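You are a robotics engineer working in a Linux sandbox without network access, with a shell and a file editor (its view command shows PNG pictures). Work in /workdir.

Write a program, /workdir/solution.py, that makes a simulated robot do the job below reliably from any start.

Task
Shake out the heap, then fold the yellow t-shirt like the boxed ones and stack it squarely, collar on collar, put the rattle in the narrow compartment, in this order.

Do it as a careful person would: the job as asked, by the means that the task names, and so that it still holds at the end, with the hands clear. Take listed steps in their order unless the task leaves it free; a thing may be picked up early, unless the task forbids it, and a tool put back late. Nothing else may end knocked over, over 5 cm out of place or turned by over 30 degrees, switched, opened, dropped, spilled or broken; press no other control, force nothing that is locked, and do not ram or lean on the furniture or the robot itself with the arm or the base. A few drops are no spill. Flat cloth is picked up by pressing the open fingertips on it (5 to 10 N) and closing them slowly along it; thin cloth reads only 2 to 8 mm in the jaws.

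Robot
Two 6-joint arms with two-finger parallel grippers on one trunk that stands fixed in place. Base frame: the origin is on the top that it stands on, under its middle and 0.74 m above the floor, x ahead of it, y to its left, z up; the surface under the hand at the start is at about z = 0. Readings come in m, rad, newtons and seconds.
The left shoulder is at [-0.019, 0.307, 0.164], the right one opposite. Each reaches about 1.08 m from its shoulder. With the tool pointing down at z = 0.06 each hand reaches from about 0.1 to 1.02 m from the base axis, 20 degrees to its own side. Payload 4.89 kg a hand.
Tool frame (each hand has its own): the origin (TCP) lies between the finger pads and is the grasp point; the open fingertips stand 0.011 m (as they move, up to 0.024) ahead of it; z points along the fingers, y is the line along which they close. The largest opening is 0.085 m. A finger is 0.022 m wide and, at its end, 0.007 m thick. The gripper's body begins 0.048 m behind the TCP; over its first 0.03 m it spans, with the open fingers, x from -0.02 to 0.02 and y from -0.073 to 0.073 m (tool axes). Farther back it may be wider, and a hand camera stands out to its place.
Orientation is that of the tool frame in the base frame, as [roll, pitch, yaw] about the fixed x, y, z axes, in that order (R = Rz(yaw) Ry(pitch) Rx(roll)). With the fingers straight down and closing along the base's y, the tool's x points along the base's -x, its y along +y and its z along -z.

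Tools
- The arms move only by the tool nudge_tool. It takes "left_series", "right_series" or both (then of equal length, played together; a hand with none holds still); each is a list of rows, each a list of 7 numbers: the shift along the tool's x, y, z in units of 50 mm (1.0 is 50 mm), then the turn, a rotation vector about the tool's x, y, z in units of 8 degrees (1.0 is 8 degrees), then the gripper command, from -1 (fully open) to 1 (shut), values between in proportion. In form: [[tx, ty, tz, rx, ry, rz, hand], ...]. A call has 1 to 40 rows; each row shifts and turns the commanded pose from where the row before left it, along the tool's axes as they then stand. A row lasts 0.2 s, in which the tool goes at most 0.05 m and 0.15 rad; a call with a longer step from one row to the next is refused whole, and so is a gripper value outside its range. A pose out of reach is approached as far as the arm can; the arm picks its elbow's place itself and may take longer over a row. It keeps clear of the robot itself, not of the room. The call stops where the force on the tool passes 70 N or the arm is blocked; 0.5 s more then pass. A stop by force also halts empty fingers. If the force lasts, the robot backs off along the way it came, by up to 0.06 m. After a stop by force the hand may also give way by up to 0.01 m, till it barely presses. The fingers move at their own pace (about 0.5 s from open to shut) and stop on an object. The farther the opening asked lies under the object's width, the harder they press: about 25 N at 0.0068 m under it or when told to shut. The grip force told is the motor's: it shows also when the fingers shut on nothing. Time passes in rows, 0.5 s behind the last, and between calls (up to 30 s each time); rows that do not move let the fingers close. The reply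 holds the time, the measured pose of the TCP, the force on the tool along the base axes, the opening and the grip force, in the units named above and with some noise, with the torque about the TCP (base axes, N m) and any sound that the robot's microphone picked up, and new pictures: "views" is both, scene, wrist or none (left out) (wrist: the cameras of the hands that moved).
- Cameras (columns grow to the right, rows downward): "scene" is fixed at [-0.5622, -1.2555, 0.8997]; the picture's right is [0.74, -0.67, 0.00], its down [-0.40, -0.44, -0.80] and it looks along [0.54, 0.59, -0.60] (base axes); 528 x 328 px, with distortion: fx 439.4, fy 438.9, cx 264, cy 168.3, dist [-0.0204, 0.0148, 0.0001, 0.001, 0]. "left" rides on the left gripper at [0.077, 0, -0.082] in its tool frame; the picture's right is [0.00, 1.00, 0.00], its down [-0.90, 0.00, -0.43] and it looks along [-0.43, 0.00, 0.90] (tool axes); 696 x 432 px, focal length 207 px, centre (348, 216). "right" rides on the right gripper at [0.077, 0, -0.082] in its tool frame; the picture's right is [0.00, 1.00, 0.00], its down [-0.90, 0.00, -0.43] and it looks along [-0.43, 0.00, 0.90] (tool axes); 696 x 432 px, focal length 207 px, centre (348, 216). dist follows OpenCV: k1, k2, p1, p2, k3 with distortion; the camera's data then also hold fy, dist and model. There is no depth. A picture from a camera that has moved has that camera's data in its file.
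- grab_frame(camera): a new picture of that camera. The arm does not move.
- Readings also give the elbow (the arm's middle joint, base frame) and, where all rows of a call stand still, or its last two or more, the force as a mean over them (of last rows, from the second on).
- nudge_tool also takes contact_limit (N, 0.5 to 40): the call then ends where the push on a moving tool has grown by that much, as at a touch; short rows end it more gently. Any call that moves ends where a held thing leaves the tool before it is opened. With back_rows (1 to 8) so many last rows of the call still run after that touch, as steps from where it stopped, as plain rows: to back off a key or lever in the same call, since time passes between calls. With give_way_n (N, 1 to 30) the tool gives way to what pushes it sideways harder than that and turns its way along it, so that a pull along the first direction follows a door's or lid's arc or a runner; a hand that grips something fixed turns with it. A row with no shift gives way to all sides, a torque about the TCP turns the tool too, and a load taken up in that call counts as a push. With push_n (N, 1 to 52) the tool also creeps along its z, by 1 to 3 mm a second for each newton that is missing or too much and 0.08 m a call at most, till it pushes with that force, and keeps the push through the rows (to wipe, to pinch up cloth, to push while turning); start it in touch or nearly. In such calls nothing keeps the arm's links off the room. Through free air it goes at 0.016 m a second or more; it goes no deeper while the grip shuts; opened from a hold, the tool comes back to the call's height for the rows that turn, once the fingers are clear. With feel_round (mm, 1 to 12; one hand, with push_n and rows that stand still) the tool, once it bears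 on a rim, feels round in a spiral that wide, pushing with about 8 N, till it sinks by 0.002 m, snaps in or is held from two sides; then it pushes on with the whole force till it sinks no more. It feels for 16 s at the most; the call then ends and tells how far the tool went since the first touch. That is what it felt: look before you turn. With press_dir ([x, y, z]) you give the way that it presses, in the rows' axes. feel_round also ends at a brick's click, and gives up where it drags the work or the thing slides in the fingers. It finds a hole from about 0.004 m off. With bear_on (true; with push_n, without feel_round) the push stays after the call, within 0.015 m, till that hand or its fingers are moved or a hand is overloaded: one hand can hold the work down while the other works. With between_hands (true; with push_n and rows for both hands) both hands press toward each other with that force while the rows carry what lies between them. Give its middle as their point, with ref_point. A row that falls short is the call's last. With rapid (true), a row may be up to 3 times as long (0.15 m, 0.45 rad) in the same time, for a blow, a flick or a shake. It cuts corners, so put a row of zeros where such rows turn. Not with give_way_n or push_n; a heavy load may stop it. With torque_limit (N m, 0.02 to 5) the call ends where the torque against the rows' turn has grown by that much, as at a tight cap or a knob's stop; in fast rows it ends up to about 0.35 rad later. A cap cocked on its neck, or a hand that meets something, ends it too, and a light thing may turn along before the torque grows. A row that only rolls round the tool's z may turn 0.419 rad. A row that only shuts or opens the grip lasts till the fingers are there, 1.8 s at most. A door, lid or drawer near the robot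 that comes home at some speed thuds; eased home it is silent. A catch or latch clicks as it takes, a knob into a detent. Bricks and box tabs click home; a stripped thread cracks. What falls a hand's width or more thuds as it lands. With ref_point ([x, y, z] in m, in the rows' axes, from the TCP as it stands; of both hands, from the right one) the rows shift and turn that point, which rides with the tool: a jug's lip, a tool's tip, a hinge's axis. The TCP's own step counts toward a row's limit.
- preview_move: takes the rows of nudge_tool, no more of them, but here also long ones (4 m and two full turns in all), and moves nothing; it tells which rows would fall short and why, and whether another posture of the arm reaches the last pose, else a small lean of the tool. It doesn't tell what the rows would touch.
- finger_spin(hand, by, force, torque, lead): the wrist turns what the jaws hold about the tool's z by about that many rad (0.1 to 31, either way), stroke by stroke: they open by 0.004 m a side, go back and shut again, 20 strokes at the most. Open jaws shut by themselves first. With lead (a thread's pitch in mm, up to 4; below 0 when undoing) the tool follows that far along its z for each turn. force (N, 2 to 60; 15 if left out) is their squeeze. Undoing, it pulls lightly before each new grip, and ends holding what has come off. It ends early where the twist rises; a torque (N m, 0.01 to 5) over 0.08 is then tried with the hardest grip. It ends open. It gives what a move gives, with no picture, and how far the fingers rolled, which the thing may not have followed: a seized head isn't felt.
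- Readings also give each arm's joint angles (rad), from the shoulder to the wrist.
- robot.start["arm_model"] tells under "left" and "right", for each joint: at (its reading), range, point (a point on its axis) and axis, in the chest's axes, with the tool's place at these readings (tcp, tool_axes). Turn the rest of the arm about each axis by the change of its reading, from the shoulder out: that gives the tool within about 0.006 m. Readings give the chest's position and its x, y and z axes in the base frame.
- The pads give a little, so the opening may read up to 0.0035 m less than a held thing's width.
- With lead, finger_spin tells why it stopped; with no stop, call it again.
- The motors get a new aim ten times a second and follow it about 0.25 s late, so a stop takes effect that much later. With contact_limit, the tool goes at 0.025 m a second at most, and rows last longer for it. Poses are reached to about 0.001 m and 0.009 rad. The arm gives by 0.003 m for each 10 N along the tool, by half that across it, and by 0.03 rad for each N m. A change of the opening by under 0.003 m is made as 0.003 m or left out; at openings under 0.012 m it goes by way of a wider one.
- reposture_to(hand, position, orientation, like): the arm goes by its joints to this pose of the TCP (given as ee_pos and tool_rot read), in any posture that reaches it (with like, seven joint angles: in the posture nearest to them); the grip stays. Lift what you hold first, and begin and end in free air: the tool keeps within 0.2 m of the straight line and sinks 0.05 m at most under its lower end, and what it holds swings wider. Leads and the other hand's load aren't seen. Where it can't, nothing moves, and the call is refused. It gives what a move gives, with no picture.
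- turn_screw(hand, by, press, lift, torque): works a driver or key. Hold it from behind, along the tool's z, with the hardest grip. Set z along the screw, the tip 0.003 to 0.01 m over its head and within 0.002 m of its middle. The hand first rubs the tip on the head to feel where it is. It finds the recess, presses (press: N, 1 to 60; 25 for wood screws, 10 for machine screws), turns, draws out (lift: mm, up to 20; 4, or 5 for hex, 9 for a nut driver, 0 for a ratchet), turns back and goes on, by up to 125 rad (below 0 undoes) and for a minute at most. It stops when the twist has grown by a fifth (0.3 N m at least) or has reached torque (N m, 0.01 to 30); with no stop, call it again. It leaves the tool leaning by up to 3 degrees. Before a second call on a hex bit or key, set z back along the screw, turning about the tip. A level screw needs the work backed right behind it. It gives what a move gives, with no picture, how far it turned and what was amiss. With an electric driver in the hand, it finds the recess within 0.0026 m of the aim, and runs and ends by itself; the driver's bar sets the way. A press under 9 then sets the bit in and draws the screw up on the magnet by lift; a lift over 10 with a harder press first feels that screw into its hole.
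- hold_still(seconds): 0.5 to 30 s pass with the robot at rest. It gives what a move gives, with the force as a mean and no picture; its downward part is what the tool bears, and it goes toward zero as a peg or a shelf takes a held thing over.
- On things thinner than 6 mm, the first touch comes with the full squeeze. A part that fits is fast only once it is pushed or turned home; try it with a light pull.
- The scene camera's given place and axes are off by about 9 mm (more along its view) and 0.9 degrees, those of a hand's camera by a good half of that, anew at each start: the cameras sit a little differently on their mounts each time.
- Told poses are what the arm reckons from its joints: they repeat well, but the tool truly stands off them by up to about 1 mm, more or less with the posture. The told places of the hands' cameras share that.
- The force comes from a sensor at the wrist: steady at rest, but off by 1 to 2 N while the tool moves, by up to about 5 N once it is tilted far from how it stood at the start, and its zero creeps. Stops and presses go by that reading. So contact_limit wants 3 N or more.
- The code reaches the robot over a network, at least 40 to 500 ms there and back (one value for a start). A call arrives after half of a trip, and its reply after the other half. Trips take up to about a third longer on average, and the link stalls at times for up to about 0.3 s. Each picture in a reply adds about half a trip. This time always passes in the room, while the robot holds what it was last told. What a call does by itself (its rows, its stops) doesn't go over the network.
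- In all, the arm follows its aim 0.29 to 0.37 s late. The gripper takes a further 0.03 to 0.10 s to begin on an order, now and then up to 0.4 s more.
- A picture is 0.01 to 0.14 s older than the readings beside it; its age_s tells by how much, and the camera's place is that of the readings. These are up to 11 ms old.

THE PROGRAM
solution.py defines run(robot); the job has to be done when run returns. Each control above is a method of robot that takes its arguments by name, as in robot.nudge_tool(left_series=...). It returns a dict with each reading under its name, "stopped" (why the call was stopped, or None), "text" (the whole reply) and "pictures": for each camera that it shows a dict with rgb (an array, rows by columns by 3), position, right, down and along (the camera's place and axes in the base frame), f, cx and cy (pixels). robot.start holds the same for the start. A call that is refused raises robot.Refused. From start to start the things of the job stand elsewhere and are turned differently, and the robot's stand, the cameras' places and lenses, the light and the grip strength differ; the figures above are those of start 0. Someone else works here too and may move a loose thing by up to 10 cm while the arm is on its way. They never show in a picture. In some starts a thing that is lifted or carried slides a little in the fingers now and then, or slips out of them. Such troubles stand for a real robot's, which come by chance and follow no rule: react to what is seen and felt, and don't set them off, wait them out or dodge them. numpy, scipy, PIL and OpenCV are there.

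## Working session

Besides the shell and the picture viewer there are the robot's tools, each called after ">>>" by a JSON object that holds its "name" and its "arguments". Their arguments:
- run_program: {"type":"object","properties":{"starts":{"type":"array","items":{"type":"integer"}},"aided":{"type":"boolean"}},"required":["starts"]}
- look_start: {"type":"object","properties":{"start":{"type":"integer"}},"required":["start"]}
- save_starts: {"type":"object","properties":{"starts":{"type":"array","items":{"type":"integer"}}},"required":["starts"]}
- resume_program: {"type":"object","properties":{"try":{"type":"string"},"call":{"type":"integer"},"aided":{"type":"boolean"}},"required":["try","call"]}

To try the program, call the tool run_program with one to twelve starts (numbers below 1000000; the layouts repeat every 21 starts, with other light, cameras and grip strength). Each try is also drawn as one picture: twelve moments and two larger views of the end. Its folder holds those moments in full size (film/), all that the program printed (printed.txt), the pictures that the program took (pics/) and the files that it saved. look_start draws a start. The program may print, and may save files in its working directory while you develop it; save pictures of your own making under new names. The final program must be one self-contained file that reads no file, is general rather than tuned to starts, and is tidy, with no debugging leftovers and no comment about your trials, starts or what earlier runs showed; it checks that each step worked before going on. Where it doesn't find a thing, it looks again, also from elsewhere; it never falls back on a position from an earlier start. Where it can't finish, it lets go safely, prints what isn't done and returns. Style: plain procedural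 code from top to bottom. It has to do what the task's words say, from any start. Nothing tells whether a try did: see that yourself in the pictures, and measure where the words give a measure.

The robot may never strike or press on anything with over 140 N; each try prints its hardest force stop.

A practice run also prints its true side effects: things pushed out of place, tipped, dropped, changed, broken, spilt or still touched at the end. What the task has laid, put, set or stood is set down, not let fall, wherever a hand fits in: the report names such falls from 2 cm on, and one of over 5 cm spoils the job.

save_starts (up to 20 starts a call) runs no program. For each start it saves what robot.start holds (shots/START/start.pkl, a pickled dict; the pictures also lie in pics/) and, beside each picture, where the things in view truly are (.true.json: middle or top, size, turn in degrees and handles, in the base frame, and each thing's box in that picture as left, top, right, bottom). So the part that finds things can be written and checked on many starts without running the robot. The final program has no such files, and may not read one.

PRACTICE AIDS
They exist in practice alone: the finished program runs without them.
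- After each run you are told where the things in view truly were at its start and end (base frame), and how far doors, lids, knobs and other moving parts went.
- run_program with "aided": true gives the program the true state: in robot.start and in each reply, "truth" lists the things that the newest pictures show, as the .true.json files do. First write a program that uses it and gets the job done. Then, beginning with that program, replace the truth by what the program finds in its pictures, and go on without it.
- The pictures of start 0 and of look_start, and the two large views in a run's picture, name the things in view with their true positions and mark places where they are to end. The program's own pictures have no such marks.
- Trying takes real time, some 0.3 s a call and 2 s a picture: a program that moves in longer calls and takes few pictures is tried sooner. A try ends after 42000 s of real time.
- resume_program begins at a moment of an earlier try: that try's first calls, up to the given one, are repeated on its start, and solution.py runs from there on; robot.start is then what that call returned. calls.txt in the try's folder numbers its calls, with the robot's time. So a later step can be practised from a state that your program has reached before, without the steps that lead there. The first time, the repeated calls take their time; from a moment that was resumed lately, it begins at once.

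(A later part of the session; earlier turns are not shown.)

```bash
cd /workdir; cat src/b_see.py
```

```text
# ---------------------------------------------------------------- pictures

def project(picture, points):
    ray = np.asarray(points, float) - picture["position"]
    depth = np.maximum(ray @ picture["along"], 1e-3)
    return np.stack([picture["cx"] + picture["f"] * (ray @ picture["right"]) / depth,
                     picture["cy"] + picture["f"] * (ray @ picture["down"]) / depth], -1)


def remounted(picture, error):
    """The picture with its camera shifted and turned by an error of the mount, given in the camera's axes."""
    axes = np.array([picture["right"], picture["down"], picture["along"]], float)
    right, down, ahead = turn(error[3:]).T @ axes
    return {**picture, "position": picture["position"] + error[:3] @ axes, "right": right, "down": down, "along": ahead}


def expected_marks(picture, hand):
    """Where the open fingers should show: the columns of their inner corners, then the rows of their tips."""
    tcp, axes = S["tool"][hand]
    corners = np.array([(x, side * WIDE / 2, 0.010) for x in (-0.011, 0.009) for side in (-1, 1)])
    pixels = project(picture, tcp + corners @ axes.T)
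    return np.r_[pixels[:2, 0], pixels[2:, 1]]


def finger_marks(rgb, expected):
    """Where the open fingers do show, or None if they don't stand out."""
    marks = np.zeros(4)
    for i, inward in enumerate((1, -1)):
        column, row = int(expected[i]) - 55, int(expected[i + 2]) - 45
        patch = rgb[row:row + 105, column:column + 110].max(2).astype(np.float32)[:, ::inward]
        patch = cv2.resize(patch, None, fx=4, fy=4, interpolation=cv2.INTER_LINEAR)
        dark, light = np.percentile(patch, 3), np.median(patch[:, -100:])
        finger = largest_part(patch < dark + 0.4 * (light - dark))
        if light < 1.6 * dark or not finger.any():
            return None
        top = np.flatnonzero(finger.any(1))[0]
        inner = np.flatnonzero(finger[top:top + 140].any(0))[-1] + 1
        marks[i], marks[i + 2] = column + 55 + inward * (inner / 4 - 55), row + top / 4
    return marks if abs(marks[2] - marks[3]) < 4 and np.abs(marks - expected).max() < 32 else None


def take_picture(hand):
    """A picture from an open hand. The fingers in it tell how the camera truly sits on its mount."""
    picture = dict(S["robot"].grab_frame(camera=hand)["pictures"][hand])
    marks = finger_marks(picture["rgb"], expected_marks(picture, hand))
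    if marks is not None:
        S["marks"][hand].append(marks)
    if S["marks"][hand]:
        seen, spread = np.median(S["marks"][hand], axis=0), np.repeat([0.004, 0.006], 3)
        error = least_squares(lambda e: np.r_[2 * (expected_marks(remounted(picture, e * spread), hand) - seen), e],
                              np.zeros(6), diff_step=1e-3).x
        picture = remounted(picture, error * spread)
    left, right, _, tip = expected_marks(picture, hand)
    row, column = np.indices(picture["rgb"].shape[:2])
    outside = np.maximum(np.maximum(left - column, column - right) - 25, 0)
    free = (row < tip - 5 + 0.55 * outside) | ((column > left + 5) & (column < right - 5) & (row < tip + 85))
    free = cv2.distanceTransform(np.pad(free, 1).astype(np.uint8), cv2.DIST_L2, 3)[1:-1, 1:-1]
    picture.update(free=np.clip((free - 1) / 15, 0, 1), cx=picture["cx"] - 0.5, cy=picture["cy"] - 0.5)
    return picture


def look_from(poses):
    travel(poses)
    return [take_picture(hand) for hand in poses]


def from_above(picture, image, area, z):
    """An image as it would show from straight above on the level z: rows run along x, columns along y."""
    x, y = np.meshgrid(np.arange(area[0], area[2], PIXEL), np.arange(area[1], area[3], PIXEL), indexing="ij")
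    pixels = project(picture, np.stack([x, y, np.full_like(x, z)], -1)).clip(-10, 5000).astype(np.float32)
    return cv2.remap(image.astype(np.float32), pixels[..., 0], pixels[..., 1], cv2.INTER_LINEAR)


def blend(pictures, images, area, z):
    """One view from above out of several; the camera that stands nearest over a place counts most."""
    total, weights = 0, 0
    x, y = np.meshgrid(np.arange(area[0], area[2], PIXEL), np.arange(area[1], area[3], PIXEL), indexing="ij")
    for picture, image in zip(pictures, images):
        off = np.hypot(x - picture["position"][0], y - picture["position"][1])
        weight = from_above(picture, picture["free"], area, z) * np.exp(-np.minimum(off, 0.8) / 0.04)
        total, weights = total + from_above(picture, image, area, z) * weight, weights + weight
    return total / (weights + 1e-20), weights > 1e-12


def log_colours(picture, blur=0.7):
    return np.moveaxis(np.log(cv2.GaussianBlur(picture["rgb"].astype(np.float32), (0, 0), blur) + 6), 2, 0)


def largest_part(mask):
    count, labels, stats, _ = cv2.connectedComponentsWithStats(mask.astype(np.uint8))
    return labels == 1 + stats[1:, 4].argmax() if count > 1 else np.zeros(mask.shape, bool)


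def opened(mask, size):
    return cv2.morphologyEx(mask.astype(np.uint8), cv2.MORPH_OPEN, np.ones((size, size), np.uint8)) > 0


def places(mask, area):
    return np.argwhere(mask) * PIXEL + area[:2]


def resample(points, step=0.003):
    """Even steps round a closed line, counterclockwise, and the outward normal at each."""
    if np.sum(points[:, 0] * np.roll(points[:, 1], -1) - points[:, 1] * np.roll(points[:, 0], -1)) < 0:
        points = points[::-1]
    closed = np.vstack([points, points[:1]])
    length = np.r_[0, np.cumsum(np.linalg.norm(np.diff(closed, axis=0), axis=1))]
    points = np.stack([np.interp(np.arange(0, length[-1], step), length, closed[:, k]) for k in (0, 1)], 1)
    tangent = np.roll(points, -1, 0) - np.roll(points, 1, 0)
    return points, np.c_[tangent[:, 1], -tangent[:, 0]] / (np.linalg.norm(tangent, axis=1, keepdims=True) + 1e-9)


def shape_of(mask, area):
    """The largest patch of a mask, holes filled: its mask, the points inside it, its outline and normals."""
    contours = cv2.findContours(largest_part(mask).astype(np.uint8), cv2.RETR_EXTERNAL, cv2.CHAIN_APPROX_NONE)[0]
    if not contours or len(contours[0]) < 20:
        return None
    filled = cv2.drawContours(np.zeros(mask.shape, np.uint8), contours, 0, 1, -1) > 0
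    line, normals = resample(gaussian_filter1d(contours[0][:, 0, ::-1] * PIXEL + area[:2], 1.2, axis=0, mode="wrap"))
    return {"mask": filled, "area": area, "inside": places(filled, area)[::7], "size": filled.sum() * PIXEL ** 2,
            "outline": line + normals * PIXEL / 2, "normals": normals}


def covers(shape, points):
    index = np.round((np.asarray(points) - shape["area"][:2]) / PIXEL).astype(int)
    index = np.clip(index, 0, np.array(shape["mask"].shape) - 1)
    return shape["mask"][index[..., 0], index[..., 1]]


def find_wall(picture):
    """The x at which the table meets the wall ahead: the sharpest straight drop in the wood's colour."""
    area = (0.58, -0.40, 0.86, 0.40)
    red, green, blue = log_colours(picture)
    warmth = from_above(picture, red - blue + 0.5 * green, area, 0.0)
    seen = from_above(picture, picture["free"], area, 0.0) > 0.5
    drop = np.ma.masked_array(warmth[:-4] - warmth[4:], ~(seen[:-4] & seen[4:]))
    drop = np.where(drop.count(1) > 60, np.ma.median(drop, axis=1).filled(0), 0)
    sharp = drop - gaussian_filter1d(drop, 8)
    return area[0] + (sharp.argmax() + 2) * PIXEL if sharp.max() > 0.02 else None


def yellowness(picture):
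    """About 0 on the table and 1 on the yellow cloth, whatever the light and the camera's cast."""
    red, green, blue = log_colours(picture)
    lit = (red > np.log(45)) & (picture["free"] > 0)
    tint = 2 * green - red - blue
    tint = tint - np.percentile(tint[lit & (red > np.median(red[lit]))], 35)
    core = largest_part(opened((tint > 0.35) & lit & (red > green), 3))
    return np.where(lit, tint / (np.median(tint[core]) if core.sum() > 100 else 0.5), 0).clip(-1, 1.2)


def find_cloth(pictures, z=0.005):
    """The yellow cloth as seen from above, or None; "whole" tells that all of its rim was in view."""
    area = (-0.10, -1.0, S["wall"] - 0.004, 0.56)
    yellow, seen = blend(pictures, [yellowness(picture) for picture in pictures], area, z)
    cloth = shape_of(opened(yellow > 0.55, 3), area)
    if cloth is None or cloth["size"] < 0.008:
        return None
    cloth["whole"] = seen[cv2.dilate(cloth["mask"].astype(np.uint8), np.ones((7, 7), np.uint8)) > 0].all()
    colours = [log_colours(picture) for picture in pictures]
    redness = blend(pictures, [red - green for red, green, _ in colours], area, z)[0]
    redness = redness - np.median(redness[cloth["mask"]])
    inner = cv2.erode(cloth["mask"].astype(np.uint8), np.ones((7, 7), np.uint8)) > 0
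    bays = cv2.morphologyEx(cloth["mask"].astype(np.uint8), cv2.MORPH_CLOSE, np.ones((41, 41), np.uint8)) > 0
    cloth["print"] = places(opened((inner & (redness > 0.2)) | (bays & (redness > 0.5)), 2), area)
    return cloth


# ---------------------------------------------------------------- reading the shirt

# Half of a flat t-shirt's outline: u runs from the collar to the hem, v to the side; with each stretch's name and weight.
PATTERN = [(0.012, 0.0, "collar", 3), (0.009, 0.030, "collar", 3), (0.0, 0.050, "collar", 3),
           (0.011, 0.058, "shoulder", 2), (0.044, 0.133, "sleeve", 1.5), (0.075, 0.190, "sleeve", 1.5),
           (0.120, 0.245, "cuff", 1.5), (0.196, 0.187, "cuff", 1.5), (0.176, 0.153, "side", 0.7),
           (0.430, 0.154, "hem", 0.7), (0.430, 0.0, "hem", 0.7)]
LENGTH, HALF_WIDTH = PATTERN[-2][:2]
PRINT_AT = 0.145    # u of the print on the chest


def pattern():
    """The whole outline in even steps, with the normal, name and weight of each point."""
    half = np.array([corner[:2] for corner in PATTERN])
    points, normals = resample(np.vstack([half, half[-2:0:-1] * (1, -1)]))
    fine = np.vstack([np.linspace(a, b, 50, endpoint=False) for a, b in zip(half, half[1:])])
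    stretch = cKDTree(fine).query(np.c_[points[:, 0], np.abs(points[:, 1])])[1] // 50
    return points, normals, np.array([PATTERN[i][2] for i in stretch]), np.array([PATTERN[i][3] for i in stretch])


def on_shirt(shirt, u, v):
    return shirt["origin"] + np.multiply.outer(u, shirt["axis"]) + np.multiply.outer(v, across(shirt["axis"]))


def in_shirt(shirt, points):
    return (np.asarray(points) - shirt["origin"]) @ np.c_[shirt["axis"], across(shirt["axis"])]


def settle_pattern(cloth, shirt, points, normals, weights):
    """Slides the pattern onto the stretches of the outline near it; tells how well each of its points matches."""
    tree = cKDTree(np.c_[cloth["outline"], 0.012 * cloth["normals"]])
    for reach in (0.010, 0.008, 0.006, 0.005, 0.005, 0.004, 0.004, 0.004):
        here = on_shirt(shirt, *points.T)
        facing = on_shirt(shirt, *normals.T) - shirt["origin"]
        distance, nearest = tree.query(np.c_[here, 0.012 * facing])
        normal = cloth["normals"][nearest]
        gap = np.sum((cloth["outline"][nearest] - here) * normal, 1)
        weight = np.sqrt(weights) * np.exp(-0.25 * (distance / (reach + 0.003)) ** 2)
        centre = np.average(here, axis=0, weights=weight + 1e-9)
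        arms = np.c_[normal, np.sum(across((here - centre).T).T * normal, 1)] * weight[:, None]
        step = np.linalg.solve(arms.T @ arms + np.diag([0.3, 0.3, 0.003]), arms.T @ (gap * weight))
        swing = turn([0, 0, step[2]])[:2, :2]
        shirt = {"origin": centre + step[:2] + swing @ (shirt["origin"] - centre), "axis": swing @ shirt["axis"]}
    return shirt, np.exp(-0.5 * (distance / 0.008) ** 4)


def read_shirt(cloth):
    """Where the shirt's pattern fits the outline best, and how much of each of its stretches shows there."""
    points, normals, names, weights = pattern()
    rim, rim_normals = cloth["outline"], cloth["normals"]
    low, guesses = rim.min(0) - 0.5, []
    for angle in range(0, 360, 4):
        axes = np.array([along(angle), across(along(angle))])
        i, j = np.nonzero(normals @ axes @ rim_normals.T > 0.96)
        cell = ((rim[j] - (points @ axes)[i] - low) / 0.006).astype(int).clip(0, 299)
        votes = np.bincount(cell @ (300, 1), weights[i], 90000).reshape(300, 300)
        votes = cv2.GaussianBlur(votes, (0, 0), 0.9)
        peak = np.unravel_index(votes.argmax(), votes.shape)
        guesses.append((votes[peak], {"origin": low + (np.array(peak) + 0.5) * 0.006, "axis": axes[0]}))
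    best = None
    flat = cv2.fillPoly(np.zeros((300, 300), np.uint8), [np.int32((points[:, ::-1] + 0.5) / 0.004)], 1)
    flat = cv2.dilate(flat, np.ones((5, 5), np.uint8))
    for _, guess in sorted(guesses, key=lambda pair: -pair[0])[:24]:
        shirt, match = settle_pattern(cloth, guess, points, normals, weights)
        cell = ((in_shirt(shirt, cloth["inside"]) + 0.5) / 0.004).astype(int).clip(0, 299)
        shirt["astray"] = cloth["size"] * np.mean(flat[cell[:, 0], cell[:, 1]] == 0)
        shirt["score"] = 0.003 * match @ weights - 20 * shirt["astray"]
        shirt["shows"] = {name: [match[(names == name) & (points[:, 1] * side > 0)].mean() for side in (-1, 1)]
                          for name in set(names)}
        if best is None or shirt["score"] > best["score"]:
            best = shirt
    best["front_up"] = len(cloth["print"]) * PIXEL ** 2 > 0.00005
    return best


def shoulders_show(cloth, shirt, least):
    shows = shirt["shows"]
    return min(shows["collar"]) > 0.3 and min(shows["shoulder"]) > least and shirt["score"] > 0.75 and cloth["size"] > 0.07


def flat_place(cloth, shirt):
    """The place of a shirt that lies open and flat, with its axis down the middle of the body; else None."""
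    if cloth["size"] < 0.12 or not shoulders_show(cloth, shirt, 0.45):
        return None
    lower_body = cloth["inside"][in_shirt(shirt, cloth["inside"])[:, 0] > 0.25]
    shirt = {**shirt, "axis": unit(lower_body.mean(0) - shirt["origin"])}
    body = on_shirt(shirt, *np.meshgrid(np.linspace(0.07, LENGTH - 0.045, 20), np.linspace(-0.128, 0.128, 15)))
    u, v = in_shirt(shirt, cloth["outline"]).T
    sleeves = min(v[u < 0.22].max(), -v[u < 0.22].min()) > HALF_WIDTH + 0.015
    return shirt if covers(cloth, body).mean() > 0.99 and sleeves and u.min() > -0.012 else None


def find_hem(cloth):
    """A straight stretch of the outline between two corners that is as long as the hem, as a shirt's place; or None."""
    rim, best = cloth["outline"], (0.006, None)
    for angle in range(0, 360, 2) if cloth["size"] > 0.066 else ():
        axis = along(angle)
        depth, v = (rim @ axis).max() - rim @ axis, rim @ across(axis)
        widths = [np.ptp(v[np.abs(depth - inside) < 0.004]) for inside in (0.022, 0.05, 0.08)]
        middle = (v[depth < 0.022].min() + v[depth < 0.022].max()) / 2
        line = (np.abs(v - middle) < HALF_WIDTH - 0.03) & (cloth["normals"] @ axis > 0.3) & (depth < 0.06)
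        fits = line.sum() > 70 and 0.275 < widths[0] < 0.325 and 0.235 < min(widths) and max(widths) < 0.335
        if fits and np.std(depth[line]) < best[0]:
            origin = (np.median(rim[line] @ axis) - LENGTH) * axis + middle * across(axis)
            best = (np.std(depth[line]), {"origin": origin, "axis": axis, "width": widths[0]})
    return best[1]


def tip_of(cloth, point):
    """The place to pinch a tip of the outline, and the heading from it into the cloth."""
    distance = np.linalg.norm(cloth["inside"] - point, axis=1)
    place = cloth["inside"][distance < 0.037].mean(0)
    return place, heading(cloth["inside"][distance < 0.09].mean(0) - place)


def loose_ends(cloth):
    """The outline's tips, first those that stick out most and so have least of the cloth on them."""
    crowd = cKDTree(cloth["inside"]).query_ball_point(cloth["outline"], 0.045, return_length=True)
    ends = []
    for point in cloth["outline"][np.argsort(crowd)]:
        if all(np.linalg.norm(point - end) > 0.06 for end in ends):
            ends.append(point)
    return ends[:6]


def far_ends(cloth):
    rim = cloth["outline"]
    apart = np.linalg.norm(rim[:, None] - rim[None], axis=2)
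    return rim[list(np.unravel_index(apart.argmax(), apart.shape))]


def rectangle(shape, axis):
    """A folded shirt as a rectangle: origin in the middle of one end, axis about as given, length and width."""
    rim, normals = shape["outline"], shape["normals"]
    for _ in range(3):
        u, slopes = rim @ axis, []
        middle = np.abs(u - (u.min() + u.max()) / 2) < 0.36 * np.ptp(u)
        sides = [middle & (normals @ across(axis) * side > 0.8) for side in (-1, 1)]
        if min(side.sum() for side in sides) < 8:
            break
        slopes = [np.polyfit(u[side], rim[side] @ across(axis), 1)[0] for side in sides]
        axis = unit(axis + np.mean(slopes) * across(axis))
    u, v = rim @ axis, rim @ across(axis)
    low, high = [np.median(v[side]) for side in sides] if slopes else (v.min(), v.max())
    end = np.median(np.sort(u)[-int(0.6 * (high - low) / 0.003):])
    return {"origin": u.min() * axis + (low + high) / 2 * across(axis), "axis": axis,
            "length": end - u.min(), "width": high - low}


def is_neat(cloth, pack, length, width):
    """Whether the outline is a full rectangle of about this size, but for the shoulders, with nothing sticking out."""
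    u, v = in_shirt(pack, cloth["outline"]).T
    chest = np.meshgrid(np.linspace(0.055, min(pack["length"] - 0.028, 0.22), 12),
                        np.linspace(-1, 1, 12) * (pack["width"] / 2 - 0.017))
    return (abs(pack["length"] - length) < 0.024 and abs(pack["width"] - width) < 0.02
            and covers(cloth, on_shirt(pack, *chest)).all()
            and np.abs(v).max() < pack["width"] / 2 + 0.014 and u.max() < pack["length"] + 0.014)


def faces_up(cloth, pack):
    """Whether the print shows where it does when the collar lies spread on top, in the middle."""
    if len(cloth["print"]) * PIXEL ** 2 < 0.001:
        return False
    u, v = in_shirt(pack, np.median(cloth["print"], axis=0))
    return abs(u - PRINT_AT) < 0.028 and abs(v) < 0.02


ROUNDING = 0.006    # the shaded rim of a boxed shirt, which does not show its colour


def pile_colour(picture):
    red, green, _ = log_colours(picture)
    return (red - green).clip(0, 0.9) * (red > np.log(35))


def find_pile(pictures):
    """The top shirt in the box, as a rectangle whose origin is at the collar, with its height; or None."""
    area = (-0.10, -1.05, 0.60, -0.40)
    redness = [pile_colour(picture) for picture in pictures]
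    rough = shape_of(opened(blend(pictures, redness, area, 0.045)[0] > 0.6, 5), area)
    if rough is None or rough["size"] < 0.02:
        return None
    area = (*(rough["outline"].min(0) - 0.03), *(rough["outline"].max(0) + 0.03))
    levels = np.arange(0.015, 0.09, 0.002)
    unlike = [np.std([from_above(*pair, area, z) > 0.55 for pair in zip(pictures, redness)], axis=0).sum() for z in levels]
    top = levels[np.argmin(gaussian_filter1d(unlike, 1))]
    shape = shape_of(opened(blend(pictures, redness, area, top)[0] > 0.5, 5), area)
    corners = cv2.boxPoints(cv2.minAreaRect(shape["outline"].astype(np.float32)))
    axis = unit(max(corners[1] - corners[0], corners[2] - corners[1], key=np.linalg.norm))
    u = shape["inside"] @ axis
    if np.sum(u < u.min() + 0.02) > np.sum(u > u.max() - 0.02):
        axis = -axis
    pile = rectangle(shape, axis)
    return {"origin": on_shirt(pile, -ROUNDING, 0.0), "axis": pile["axis"], "top": top + 0.01,
            "length": pile["length"] + 2 * ROUNDING, "width": pile["width"] + 2 * ROUNDING}


def pile_shows(picture, cloth, pile):
    """Whether the yellow shirt leaves a good part of the shirt beneath it bare."""
    bare = (from_above(picture, pile_colour(picture), cloth["area"], pile["top"]) > 0.6) & ~cloth["mask"]
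    near = np.linalg.norm(places(opened(bare, 5), cloth["area"]) - on_shirt(pile, pile["length"] / 2, 0.0), axis=1) < 0.17
    return near.sum() * PIXEL ** 2 > 0.004


def lies_square(cloth, pack, pile):
    """Whether the outline keeps to the pile's edges and size, with its collar over the pile's."""
    rim, size = in_shirt(pile, cloth["outline"]), np.array([pile["length"], pile["width"]])
    low, high = rim.min(0) - size * (0, -0.5), rim.max(0) - size * (1, 0.5)
    return (np.abs([low, high]).max() < 0.022 and np.abs(high - low).max() < 0.025
            and abs(in_shirt(pile, pack["origin"])[1]) < 0.022 and pack["axis"] @ pile["axis"] > np.cos(np.radians(7)))


# ---------------------------------------------------------------- the rattle and its compartment

BALL, BALLS_APART = 0.031, 0.078


def find_compartment(picture, pile):
    """The free floor of the narrow compartment behind the pile: its middle, long axis and length; or None."""
    seed = on_shirt(pile, pile["length"] + 0.062, 0.0)
    area = (*(seed - 0.2), *(seed + 0.2))
    red, green, blue = [from_above(picture, colour, area, 0.004) for colour in log_colours(picture)]
    near = np.abs(in_shirt({**pile, "origin": seed}, places(np.ones(red.shape, bool), area))).reshape(*red.shape, 2)
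    sample = (near[..., 0] < 0.012) & (near[..., 1] < 0.07)
    off = [colour - np.median(colour[sample]) for colour in (red - blue, red - green, green)]
    floor = (np.abs(off[0]) < 0.16) & (np.abs(off[1]) < 0.1) & (off[2] > -0.7) & (near[..., 0] < 0.05)
    shape = shape_of(opened(floor & (from_above(picture, picture["free"], area, 0.004) > 0.2), 5), area)
    if shape is None:
        return None
    corners = cv2.boxPoints(cv2.minAreaRect(shape["outline"].astype(np.float32)))
    axis = unit(max(corners[1] - corners[0], corners[2] - corners[1], key=np.linalg.norm))
    u, v = (places(shape["mask"], area) @ np.c_[axis, across(axis)]).T
    counts, edges = np.histogram(u, np.arange(u.min(), u.max() + 0.006, 0.006))
    free = edges[np.flatnonzero(largest_part(counts[None] > 0.75 * np.percentile(counts, 75)))] + 0.003
    middle = free.mean() * axis + v[(u > free[0]) & (u < free[-1])].mean() * across(axis)
    fits = 0.13 < np.ptp(free) < 0.3 and 0.04 < counts.max() * PIXEL ** 2 / 0.006 < 0.1
    return {"middle": middle, "axis": axis, "length": np.ptp(free)} if fits else None


def ball_rays(picture, mask):
    """The direction to each round patch of a mask, and how far a ball that looks so large would be."""
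    disc = cv2.getStructuringElement(cv2.MORPH_ELLIPSE, (7, 7))
    patches = cv2.morphologyEx((mask & (picture["free"] > 0)).astype(np.uint8), cv2.MORPH_OPEN, disc)
    _, _, stats, centres = cv2.connectedComponentsWithStats(patches)
    rays = []
    for (_, _, width, height, size), (column, row) in zip(stats[1:], centres[1:]):
        ray = picture["along"] + ((column - picture["cx"]) * np.array(picture["right"])
                                  + (row - picture["cy"]) * np.array(picture["down"])) / picture["f"]
        if size > 30 and size > 0.5 * width * height and ray[2] < -0.2:
            rays.append((unit(ray), picture["f"] * BALL * np.linalg.norm(ray) ** 1.5 / np.sqrt(size * 4 / np.pi)))
    return rays


def find_rattle(picture):
    """The rattle's middle (x, y, z) and long axis, from its red and its blue ball; or None."""
    red, green, blue = log_colours(picture)
    rosy, warm = [tint - np.median(tint[picture["free"] > 0]) for tint in (red + blue - 2 * green, red - green)]
    best = (0.85, None)
    for red_ray, red_range in ball_rays(picture, (rosy > 0.25) & (warm > 0.15) & (red > np.log(45))):
        for blue_ray, blue_range in ball_rays(picture, (warm < -0.25) & (green > np.log(35))):
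            camera = np.array(picture["position"])
            drop = BALLS_APART / (np.linalg.norm(red_ray / red_ray[2] - blue_ray / blue_ray[2]) + 1e-6)
            z = camera[2] - drop
            if not -0.02 < z < 0.13:
                continue
            level = z if z > 0.055 else BALL / 2
            ends = [camera + ray * (level - camera[2]) / ray[2] for ray in (red_ray, blue_ray)]
            misfit = 10 * abs(z - level) + sum(abs(np.log(np.linalg.norm(end - camera) / far))
                                               for end, far in zip(ends, (red_range, blue_range)))
            if misfit < best[0]:
                best = (misfit, {"middle": (ends[0] + ends[1]) / 2, "axis": unit((ends[1] - ends[0])[:2])})
    return best[1]
```

```bash
cd /workdir; sed -n 1,300p src/c_do.py
```

```text
# ---------------------------------------------------------------- looking for things

OVER_MIDDLE = {hand: at((0.43, MIDDLE + 0.14 * SIDE[hand]), 0.29, -90 * SIDE[hand], (0, 0), WIDE) for hand in HANDS}
OVER_SIDES = {"left": at((0.43, 0.27), 0.29, 0, (0, 0), WIDE), "right": at((0.46, -0.62), 0.29, 0, (0, 0), WIDE)}


def look_at(place, height=0.22):
    """A picture from right over a place, by the hand on its side."""
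    hand = "left" if place[1] > MIDDLE + 0.12 else "right"
    for yaw in (0, -90 * SIDE[hand]):
        pose = at(np.minimum(place + 0.02 * along(yaw), (S["wall"] - 0.12, 0.36)), height, yaw, -6 * along(yaw), WIDE)
        if route({hand: pose}):
            return look_from({hand: pose})
    return []


def see_cloth(pictures=None, z=0.005):
    """Looks for the yellow cloth, from more and more places till all of it is in view."""
    pictures = pictures or look_from(OVER_MIDDLE)
    cloth = find_cloth(pictures, z)
    if cloth is None:
        pictures += look_from(OVER_SIDES) + look_from(OVER_MIDDLE)
        cloth = find_cloth(pictures, z)
    if cloth is None:
        raise Trouble("the yellow shirt is not in sight")
    if not cloth["whole"]:
        cloth = find_cloth(pictures + look_at(cloth["inside"].mean(0), 0.29), z) or cloth
    return cloth


def see_pile():
    place = np.array([0.22, -0.74])
    for _ in range(3):
        pictures = []
        for shift in (-0.06, 0.06):
            pictures += look_from({"right": at(place + (0.09, shift), 0.25, 0, (-20, 0), WIDE)})
        pile = find_pile(pictures)
        if pile is None:
            place = place + (0.08, 0.08)
            continue
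        return pile
    raise Trouble("the boxed shirts are not in sight")


# ---------------------------------------------------------------- pinching cloth

PRESS = -0.003      # where the fingertips are sent to press on cloth


def yaws_for(hand, closing, swing=0.0):
    """The yaws that close along a heading, first the one that turns the camera away from the other hand."""
    best = -45 * SIDE[hand] - swing
    first = best + wrap(closing - 90 - best, 180)
    return [first, first - 180 * np.sign(first - best or 1)]


def first_clear(plans):
    """Of several plans, each with "spots" to go down on and a "path" to follow from there, one that is clear."""
    best = None
    for plan in plans:
        hover = {hand: spot + at(z=0.025, xy=0, yaw=0, lean=0, grip=0, pace=0) for hand, spot in plan["spots"].items()}
        down = {hand: [np.r_[spot[:7], 0.013]] for hand, spot in plan["spots"].items()}
        found = route(hover, chain(down, plan["path"]))
        if found and (best is None or found[1] > best["room"] + 0.002):
            best = {**plan, "way": chain(found[0], down), "room": found[1]}
        if best and best["room"] > 0.008:
            break
    if best is None:
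        raise Blocked("no clear way to take hold of the cloth")
    return best


def press(plan):
    """Brings the open fingertips down on the plan's spots, till they press gently."""
    move(plan["way"])
    for _ in range(3):
        push = {hand: S["force"][hand][2] for hand in plan["spots"]}
        wrong = {hand: [at(z=S["pose"][hand][2] + (force - 8) * 0.0004)] for hand, force in push.items()
                 if not 2.5 < force < 17}
        if not wrong:
            return
        move(wrong)


def closing(plan):
    """The rows that close the pressing fingers along the cloth; "drift" moves a hand on meanwhile."""
    path = {}
    for hand in plan["spots"]:
        pose, drift = S["pose"][hand], np.asarray(plan.get("drift", {}).get(hand, (0.0, 0.0)))
        path[hand] = [at(pose[:2] + drift * i / 4, pose[2] + 0.0006 * i, pose[3] + 0.7 * (i % 2), grip=pose[6] * (1 - i / 4))
                      for i in range(1, 5)] + [at(z=pose[2] + 0.006)]
    return path


def holding(hands):
    return all(S["width"][hand] > 0.0012 for hand in hands)


def letting_go(place, z, sweep=(0.0, 0.0)):
    """Opens the fingers over a place; a sweep brushes the edge that they held flat."""
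    return [at(place + np.multiply(sweep, part), z + rise, grip=opening)
            for part, rise, opening in ((0, 0.003, 0.02), (0.5, 0.005, 0.03), (1, 0.006, 0.035))] + [at(z=z + 0.02), at(z=0.13)]


def shaking(hands, z):
    return {hand: [at(z=height, pace=0.14) for height in (z + 0.11, z + 0.11, z, z) * 2] for hand in hands}


# ---------------------------------------------------------------- shaking out

MOST_SHAKES, MOST_SECONDS = 50, 32000


def hanging(hand, yaw):
    return at((0.35, MIDDLE + 0.25 * SIDE[hand]), 0.46, yaw)


def drawing_out(hand, yaw):
    """Lays what hangs from one hand on the table, drawn out toward that hand's side."""
    side = SIDE[hand]
    end = np.array([0.42, MIDDLE + 0.24 * side])
    return [at((0.325, MIDDLE - 0.19 * side), 0.44, yaw), at(end - (0, 0.06 * side), 0.03), at(end, 0.008), *letting_go(end, 0.008)]


def set_down():
    """Lays down what the hands still hold and leaves them open and clear. Tells the way it trails, if one hand drew it out."""
    S["pose"].update({hand: measured_pose(hand) for hand in HANDS})
    holders = [hand for hand in HANDS if S["squeeze"][hand] > 3 and holding([hand])]
    if len(holders) == 1 and S["pose"][holders[0]][2] > 0.15:
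        hand, other = holders[0], HANDS[holders[0] == "left"]
        for yaw in (S["pose"][hand][3], 0):
            path = chain({other: [at(z=max(S["pose"][other][2], 0.13), grip=WIDE), REST[other]]},
                         {hand: [at(z=max(S["pose"][hand][2], 0.25)), at((0.35, MIDDLE + 0.25 * SIDE[hand]), 0.3, yaw, (0, 0)),
                                 hanging(hand, yaw)] + drawing_out(hand, yaw)})
            if clearance(path) > 0.002:
                move(path)
                return (0, -SIDE[hand])
    if holders:
        move({hand: [at(z=0.018, pace=0.01 if S["pose"][hand][2] < 0.15 else 0.047)] for hand in holders}, contact_limit=6.0)
    move({hand: [at(grip=max(S["pose"][hand][6], 0.04)), at(z=max(S["pose"][hand][2], 0.13))] for hand in HANDS})
    return None


def floor_at(place):
    """The height of what cloth lies on at a place: the table or the pile. None near the box's walls."""
    pile = S["pile"]
    u, v = in_shirt(pile, place)
    if 0.035 < u < pile["length"] - 0.035 and abs(v) < pile["width"] / 2 - 0.03:
        return pile["top"]
    return 0.0 if u < -0.06 or abs(v) > pile["width"] / 2 + 0.08 else None


def shake_by_one_end(cloth, trail):
    """Lifts the cloth by a loose end, shakes it, and draws it out along the table. Tells the way it trails.

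    What hung lowest and so trails the last time is a corner of the shirt, and the end to take.
    """
    def plans():
        ends = loose_ends(cloth)
        if trail is None:
            ends[:3] = sorted(ends[:3], key=lambda end: np.linalg.norm(end - (0.35, MIDDLE)))
        else:
            ends.sort(key=lambda end: -end @ trail)
        for place, inward in [tip_of(cloth, end) for end in ends] + [(cloth["inside"].mean(0), 90.0)]:
            floor = floor_at(place)
            for hand in () if floor is None else HANDS[::-1] if place[1] < 0.05 else HANDS:
                swing = wrap(-165 * SIDE[hand] - inward)
                for yaw in sorted(yaws_for(hand, inward + 90), key=lambda yaw: abs(wrap(yaw + swing))):
                    held = wrap(yaw + swing + 90 * SIDE[hand]) - 90 * SIDE[hand]
                    lift = [at(z=floor + 0.03), at(((place[0] + 0.70) / 3, place[1] - 0.08 * SIDE[hand]), 0.28, (yaw + held) / 2),
                            hanging(hand, held)]
                    yield {"spots": {hand: at(place, floor + PRESS, yaw, (0, 0), 0.045)}, "hand": hand, "lift": lift, "held": held,
                           "path": chain({hand: lift}, shaking([hand], 0.46), {hand: drawing_out(hand, held)})}

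    plan = first_clear(plans())
    hand = plan["hand"]
    press(plan)
    move(chain(closing(plan), {hand: plan["lift"]}))
    if not holding([hand]):
        raise Trouble("the pinch came up empty")
    move(shaking([hand], 0.46), rapid=True)
    move({hand: drawing_out(hand, plan["held"])})
    return (0, -SIDE[hand])


def side_by_side(x, apart, z, yaws, lean=0.0, pace=0.047):
    return {hand: [at((x, MIDDLE + SIDE[hand] * apart / 2), z, yaws[hand], (lean, 0), pace=pace)] for hand in HANDS}


def shake_by_two(grips, hang, inset, way_for, longest=None, sweep=0.0):
    """Lifts the cloth by two grips (place, closing heading, opening), shakes it and lays it down. Tells the way it trails.

    It is laid away from the robot (way 1) or toward it (way -1), on a lane as long as the shirt; the grips end up inset from
    the lane's end. With longest, the hands first part by up to that much, till they feel the cloth taut between them.
    """
    middle_x = min(S["wall"], 0.74) - 0.085 - LENGTH / 2

    def shake_and_lay(way, apart, yaws, lean, run_up):
        first = middle_x - way * (LENGTH / 2 + run_up)
        last = max(middle_x + way * (LENGTH / 2 - inset), 0.30 if longest else 0.0)
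        down = side_by_side(last, apart, 0.007, yaws, min(0, 260 * (last - 0.24)), pace=0.028)
        return (chain(side_by_side(0.31, apart, hang, yaws), shaking(HANDS, hang), side_by_side(first, apart, hang, yaws, lean)),
                chain(side_by_side(last - 0.05 * way, apart, 0.03, yaws), down,
                      {hand: letting_go(down[hand][0][:2], 0.007, (way * sweep, 0)) for hand in HANDS}))

    def plans():
        for run_up in (-0.02,) if longest else (0.045, 0.025, 0.0):
            for left, right in sorted((grips, grips[::-1]), key=lambda pair: pair[1][0][1] - pair[0][0][1]):
                grip, line = {"left": left, "right": right}, left[0] - right[0]
                swing, middle = wrap(90 - heading(line)), (left[0] + right[0]) / 2
                if abs(swing) > 115:
                    continue
                way, apart = way_for(swing), min(np.linalg.norm(line) + 0.003, 0.50)
                options = {hand: yaws_for(hand, grip[hand][1], swing) for hand in HANDS}
                for pick, splay in (((0, 0), 0), ((0, 0), 9), ((0, 1), 0), ((1, 0), 0)):
                    yaw = {hand: options[hand][k] for hand, k in zip(HANDS, pick)}
                    spots = {hand: at(grip[hand][0], PRESS, yaw[hand], SIDE[hand] * splay * unit(line), grip[hand][2])
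                             for hand in HANDS}
                    held = {hand: yaw[hand] + swing for hand in HANDS}
                    halfway = {hand: [at(z=0.025),
                                      at((middle + (0.31, MIDDLE)) / 2 + SIDE[hand] * apart / 2 * along(90 - swing / 2),
                                         0.6 * hang, held[hand] - swing / 2)] for hand in HANDS}
                    lift = chain(halfway, side_by_side(0.31, apart, hang, held))
                    for lean in (-22, -32, -42) if way > 0 else (0, 25, 40, 52, 65, 78):
                        yield {"spots": spots, "lift": lift, "held": held, "apart": apart, "lay": (way, lean, run_up),
                               "path": chain(lift, *shake_and_lay(way, max(apart, (longest or 0) - 0.06), held, lean, run_up))}

    plan = first_clear(plans())
    apart, (way, lean, run_up) = plan["apart"], plan["lay"]
    press(plan)
    move(chain(closing(plan), plan["lift"]))
    if longest and holding(HANDS):
        move(side_by_side(0.31, longest, hang, plan["held"], pace=0.004), contact_limit=3.0)
        apart = np.linalg.norm(S["pose"]["left"][:2] - S["pose"]["right"][:2]) - 0.016
    for path, rapid in zip(shake_and_lay(way, apart, plan["held"], lean, run_up), (True, False)):
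        if not holding(HANDS):
            raise Trouble("a hand lost the cloth")
        move(path, rapid=rapid)
    return (-way, 0)


def shake_by_far_ends(cloth):
    grips = [(place, inward + 90, 0.045) for place, inward in (tip_of(cloth, end) for end in far_ends(cloth))]
    return shake_by_two(grips, 0.32, 0.075, lambda swing: -1, longest=0.54)


def edge_grips(cloth, shirt, edge, half_apart, inward):
    """Two grips just inside the edge that runs across the shirt at about u = edge."""
    rim, grips = in_shirt(shirt, cloth["outline"]), []
    for v in (-half_apart, half_apart):
        beside = rim[(np.abs(rim[:, 1] - v) < 0.004) & (np.abs(rim[:, 0] - edge) < 0.04), 0]
        if not len(beside):
            raise Blocked("the edge is not in the open")
        u = inward * ((inward * beside).min() + 0.0205)
        grips.append((on_shirt(shirt, u, v), heading(shirt["axis"]), 0.035))
    return grips


def toward_hem(shirt, swing):
    """The way, away from the robot or toward it, in which the hem lies once the shirt has swung round by an angle."""
    return np.sign(along(heading(shirt["axis"]) + swing)[0])


def shake_by_shoulders(cloth, shirt, turn_over):
    return shake_by_two(edge_grips(cloth, shirt, 0.045, 0.135, 1), 0.40, 0.065,
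                        lambda swing: toward_hem(shirt, swing) * (1 if turn_over else -1), sweep=0.025 * turn_over)


def shake_by_hem(cloth, hem, turn_over):
    return shake_by_two(edge_grips(cloth, hem, LENGTH, hem["width"] / 2 - 0.018, -1), 0.45, 0.02,
                        lambda swing: toward_hem(hem, swing) * (-1 if turn_over else 1))


def holds_for(cloth, shirt, trail, done):
    """What the shirt can be shaken by now, the best first.

    The end that trails is drawn smooth, so hem and shoulders take turns; the hem's turn leaves the shirt on its front.
    If they keep failing, the shirt is begun afresh: by one end, and then by the two ends that lie farthest apart.
    """
    hem, front_up = find_hem(cloth), shirt["front_up"]
    top = shirt if shoulders_show(cloth, shirt, 0.35) else hem if cloth["size"] > 0.105 else None
    edges = []
    if hem and done[-2:] != ["hem"] * 2:
        edges.append(("hem", lambda: shake_by_hem(cloth, hem, front_up)))
    if top and done[-2:] != ["shoulders"] * 2:
        edges.append(("shoulders", lambda: shake_by_shoulders(cloth, top, front_up)))
    if len(done) < 7 or not set(done[-7:]) <= {"shoulders", "hem"}:
        yield from edges[::-1] if done[-1:] == ["hem"] and not (front_up and flat_place(cloth, shirt)) else edges
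    drawn_out = np.linalg.norm(np.subtract(*far_ends(cloth))) > 0.39
    if done[-1:] == ["one end"] and trail is not None and (drawn_out or done[-3:] == ["one end"] * 3):
        yield "far ends", lambda: shake_by_far_ends(cloth)
    yield "one end", lambda: shake_by_one_end(cloth, trail)


def tries_left(reserve=0.0):
    """Whether more than this part is left of the shakes and of the time that the shirt may take."""
    return S["shakes"] < (1 - reserve) * MOST_SHAKES and time.monotonic() - S["began"] < (1 - reserve) * MOST_SECONDS
```

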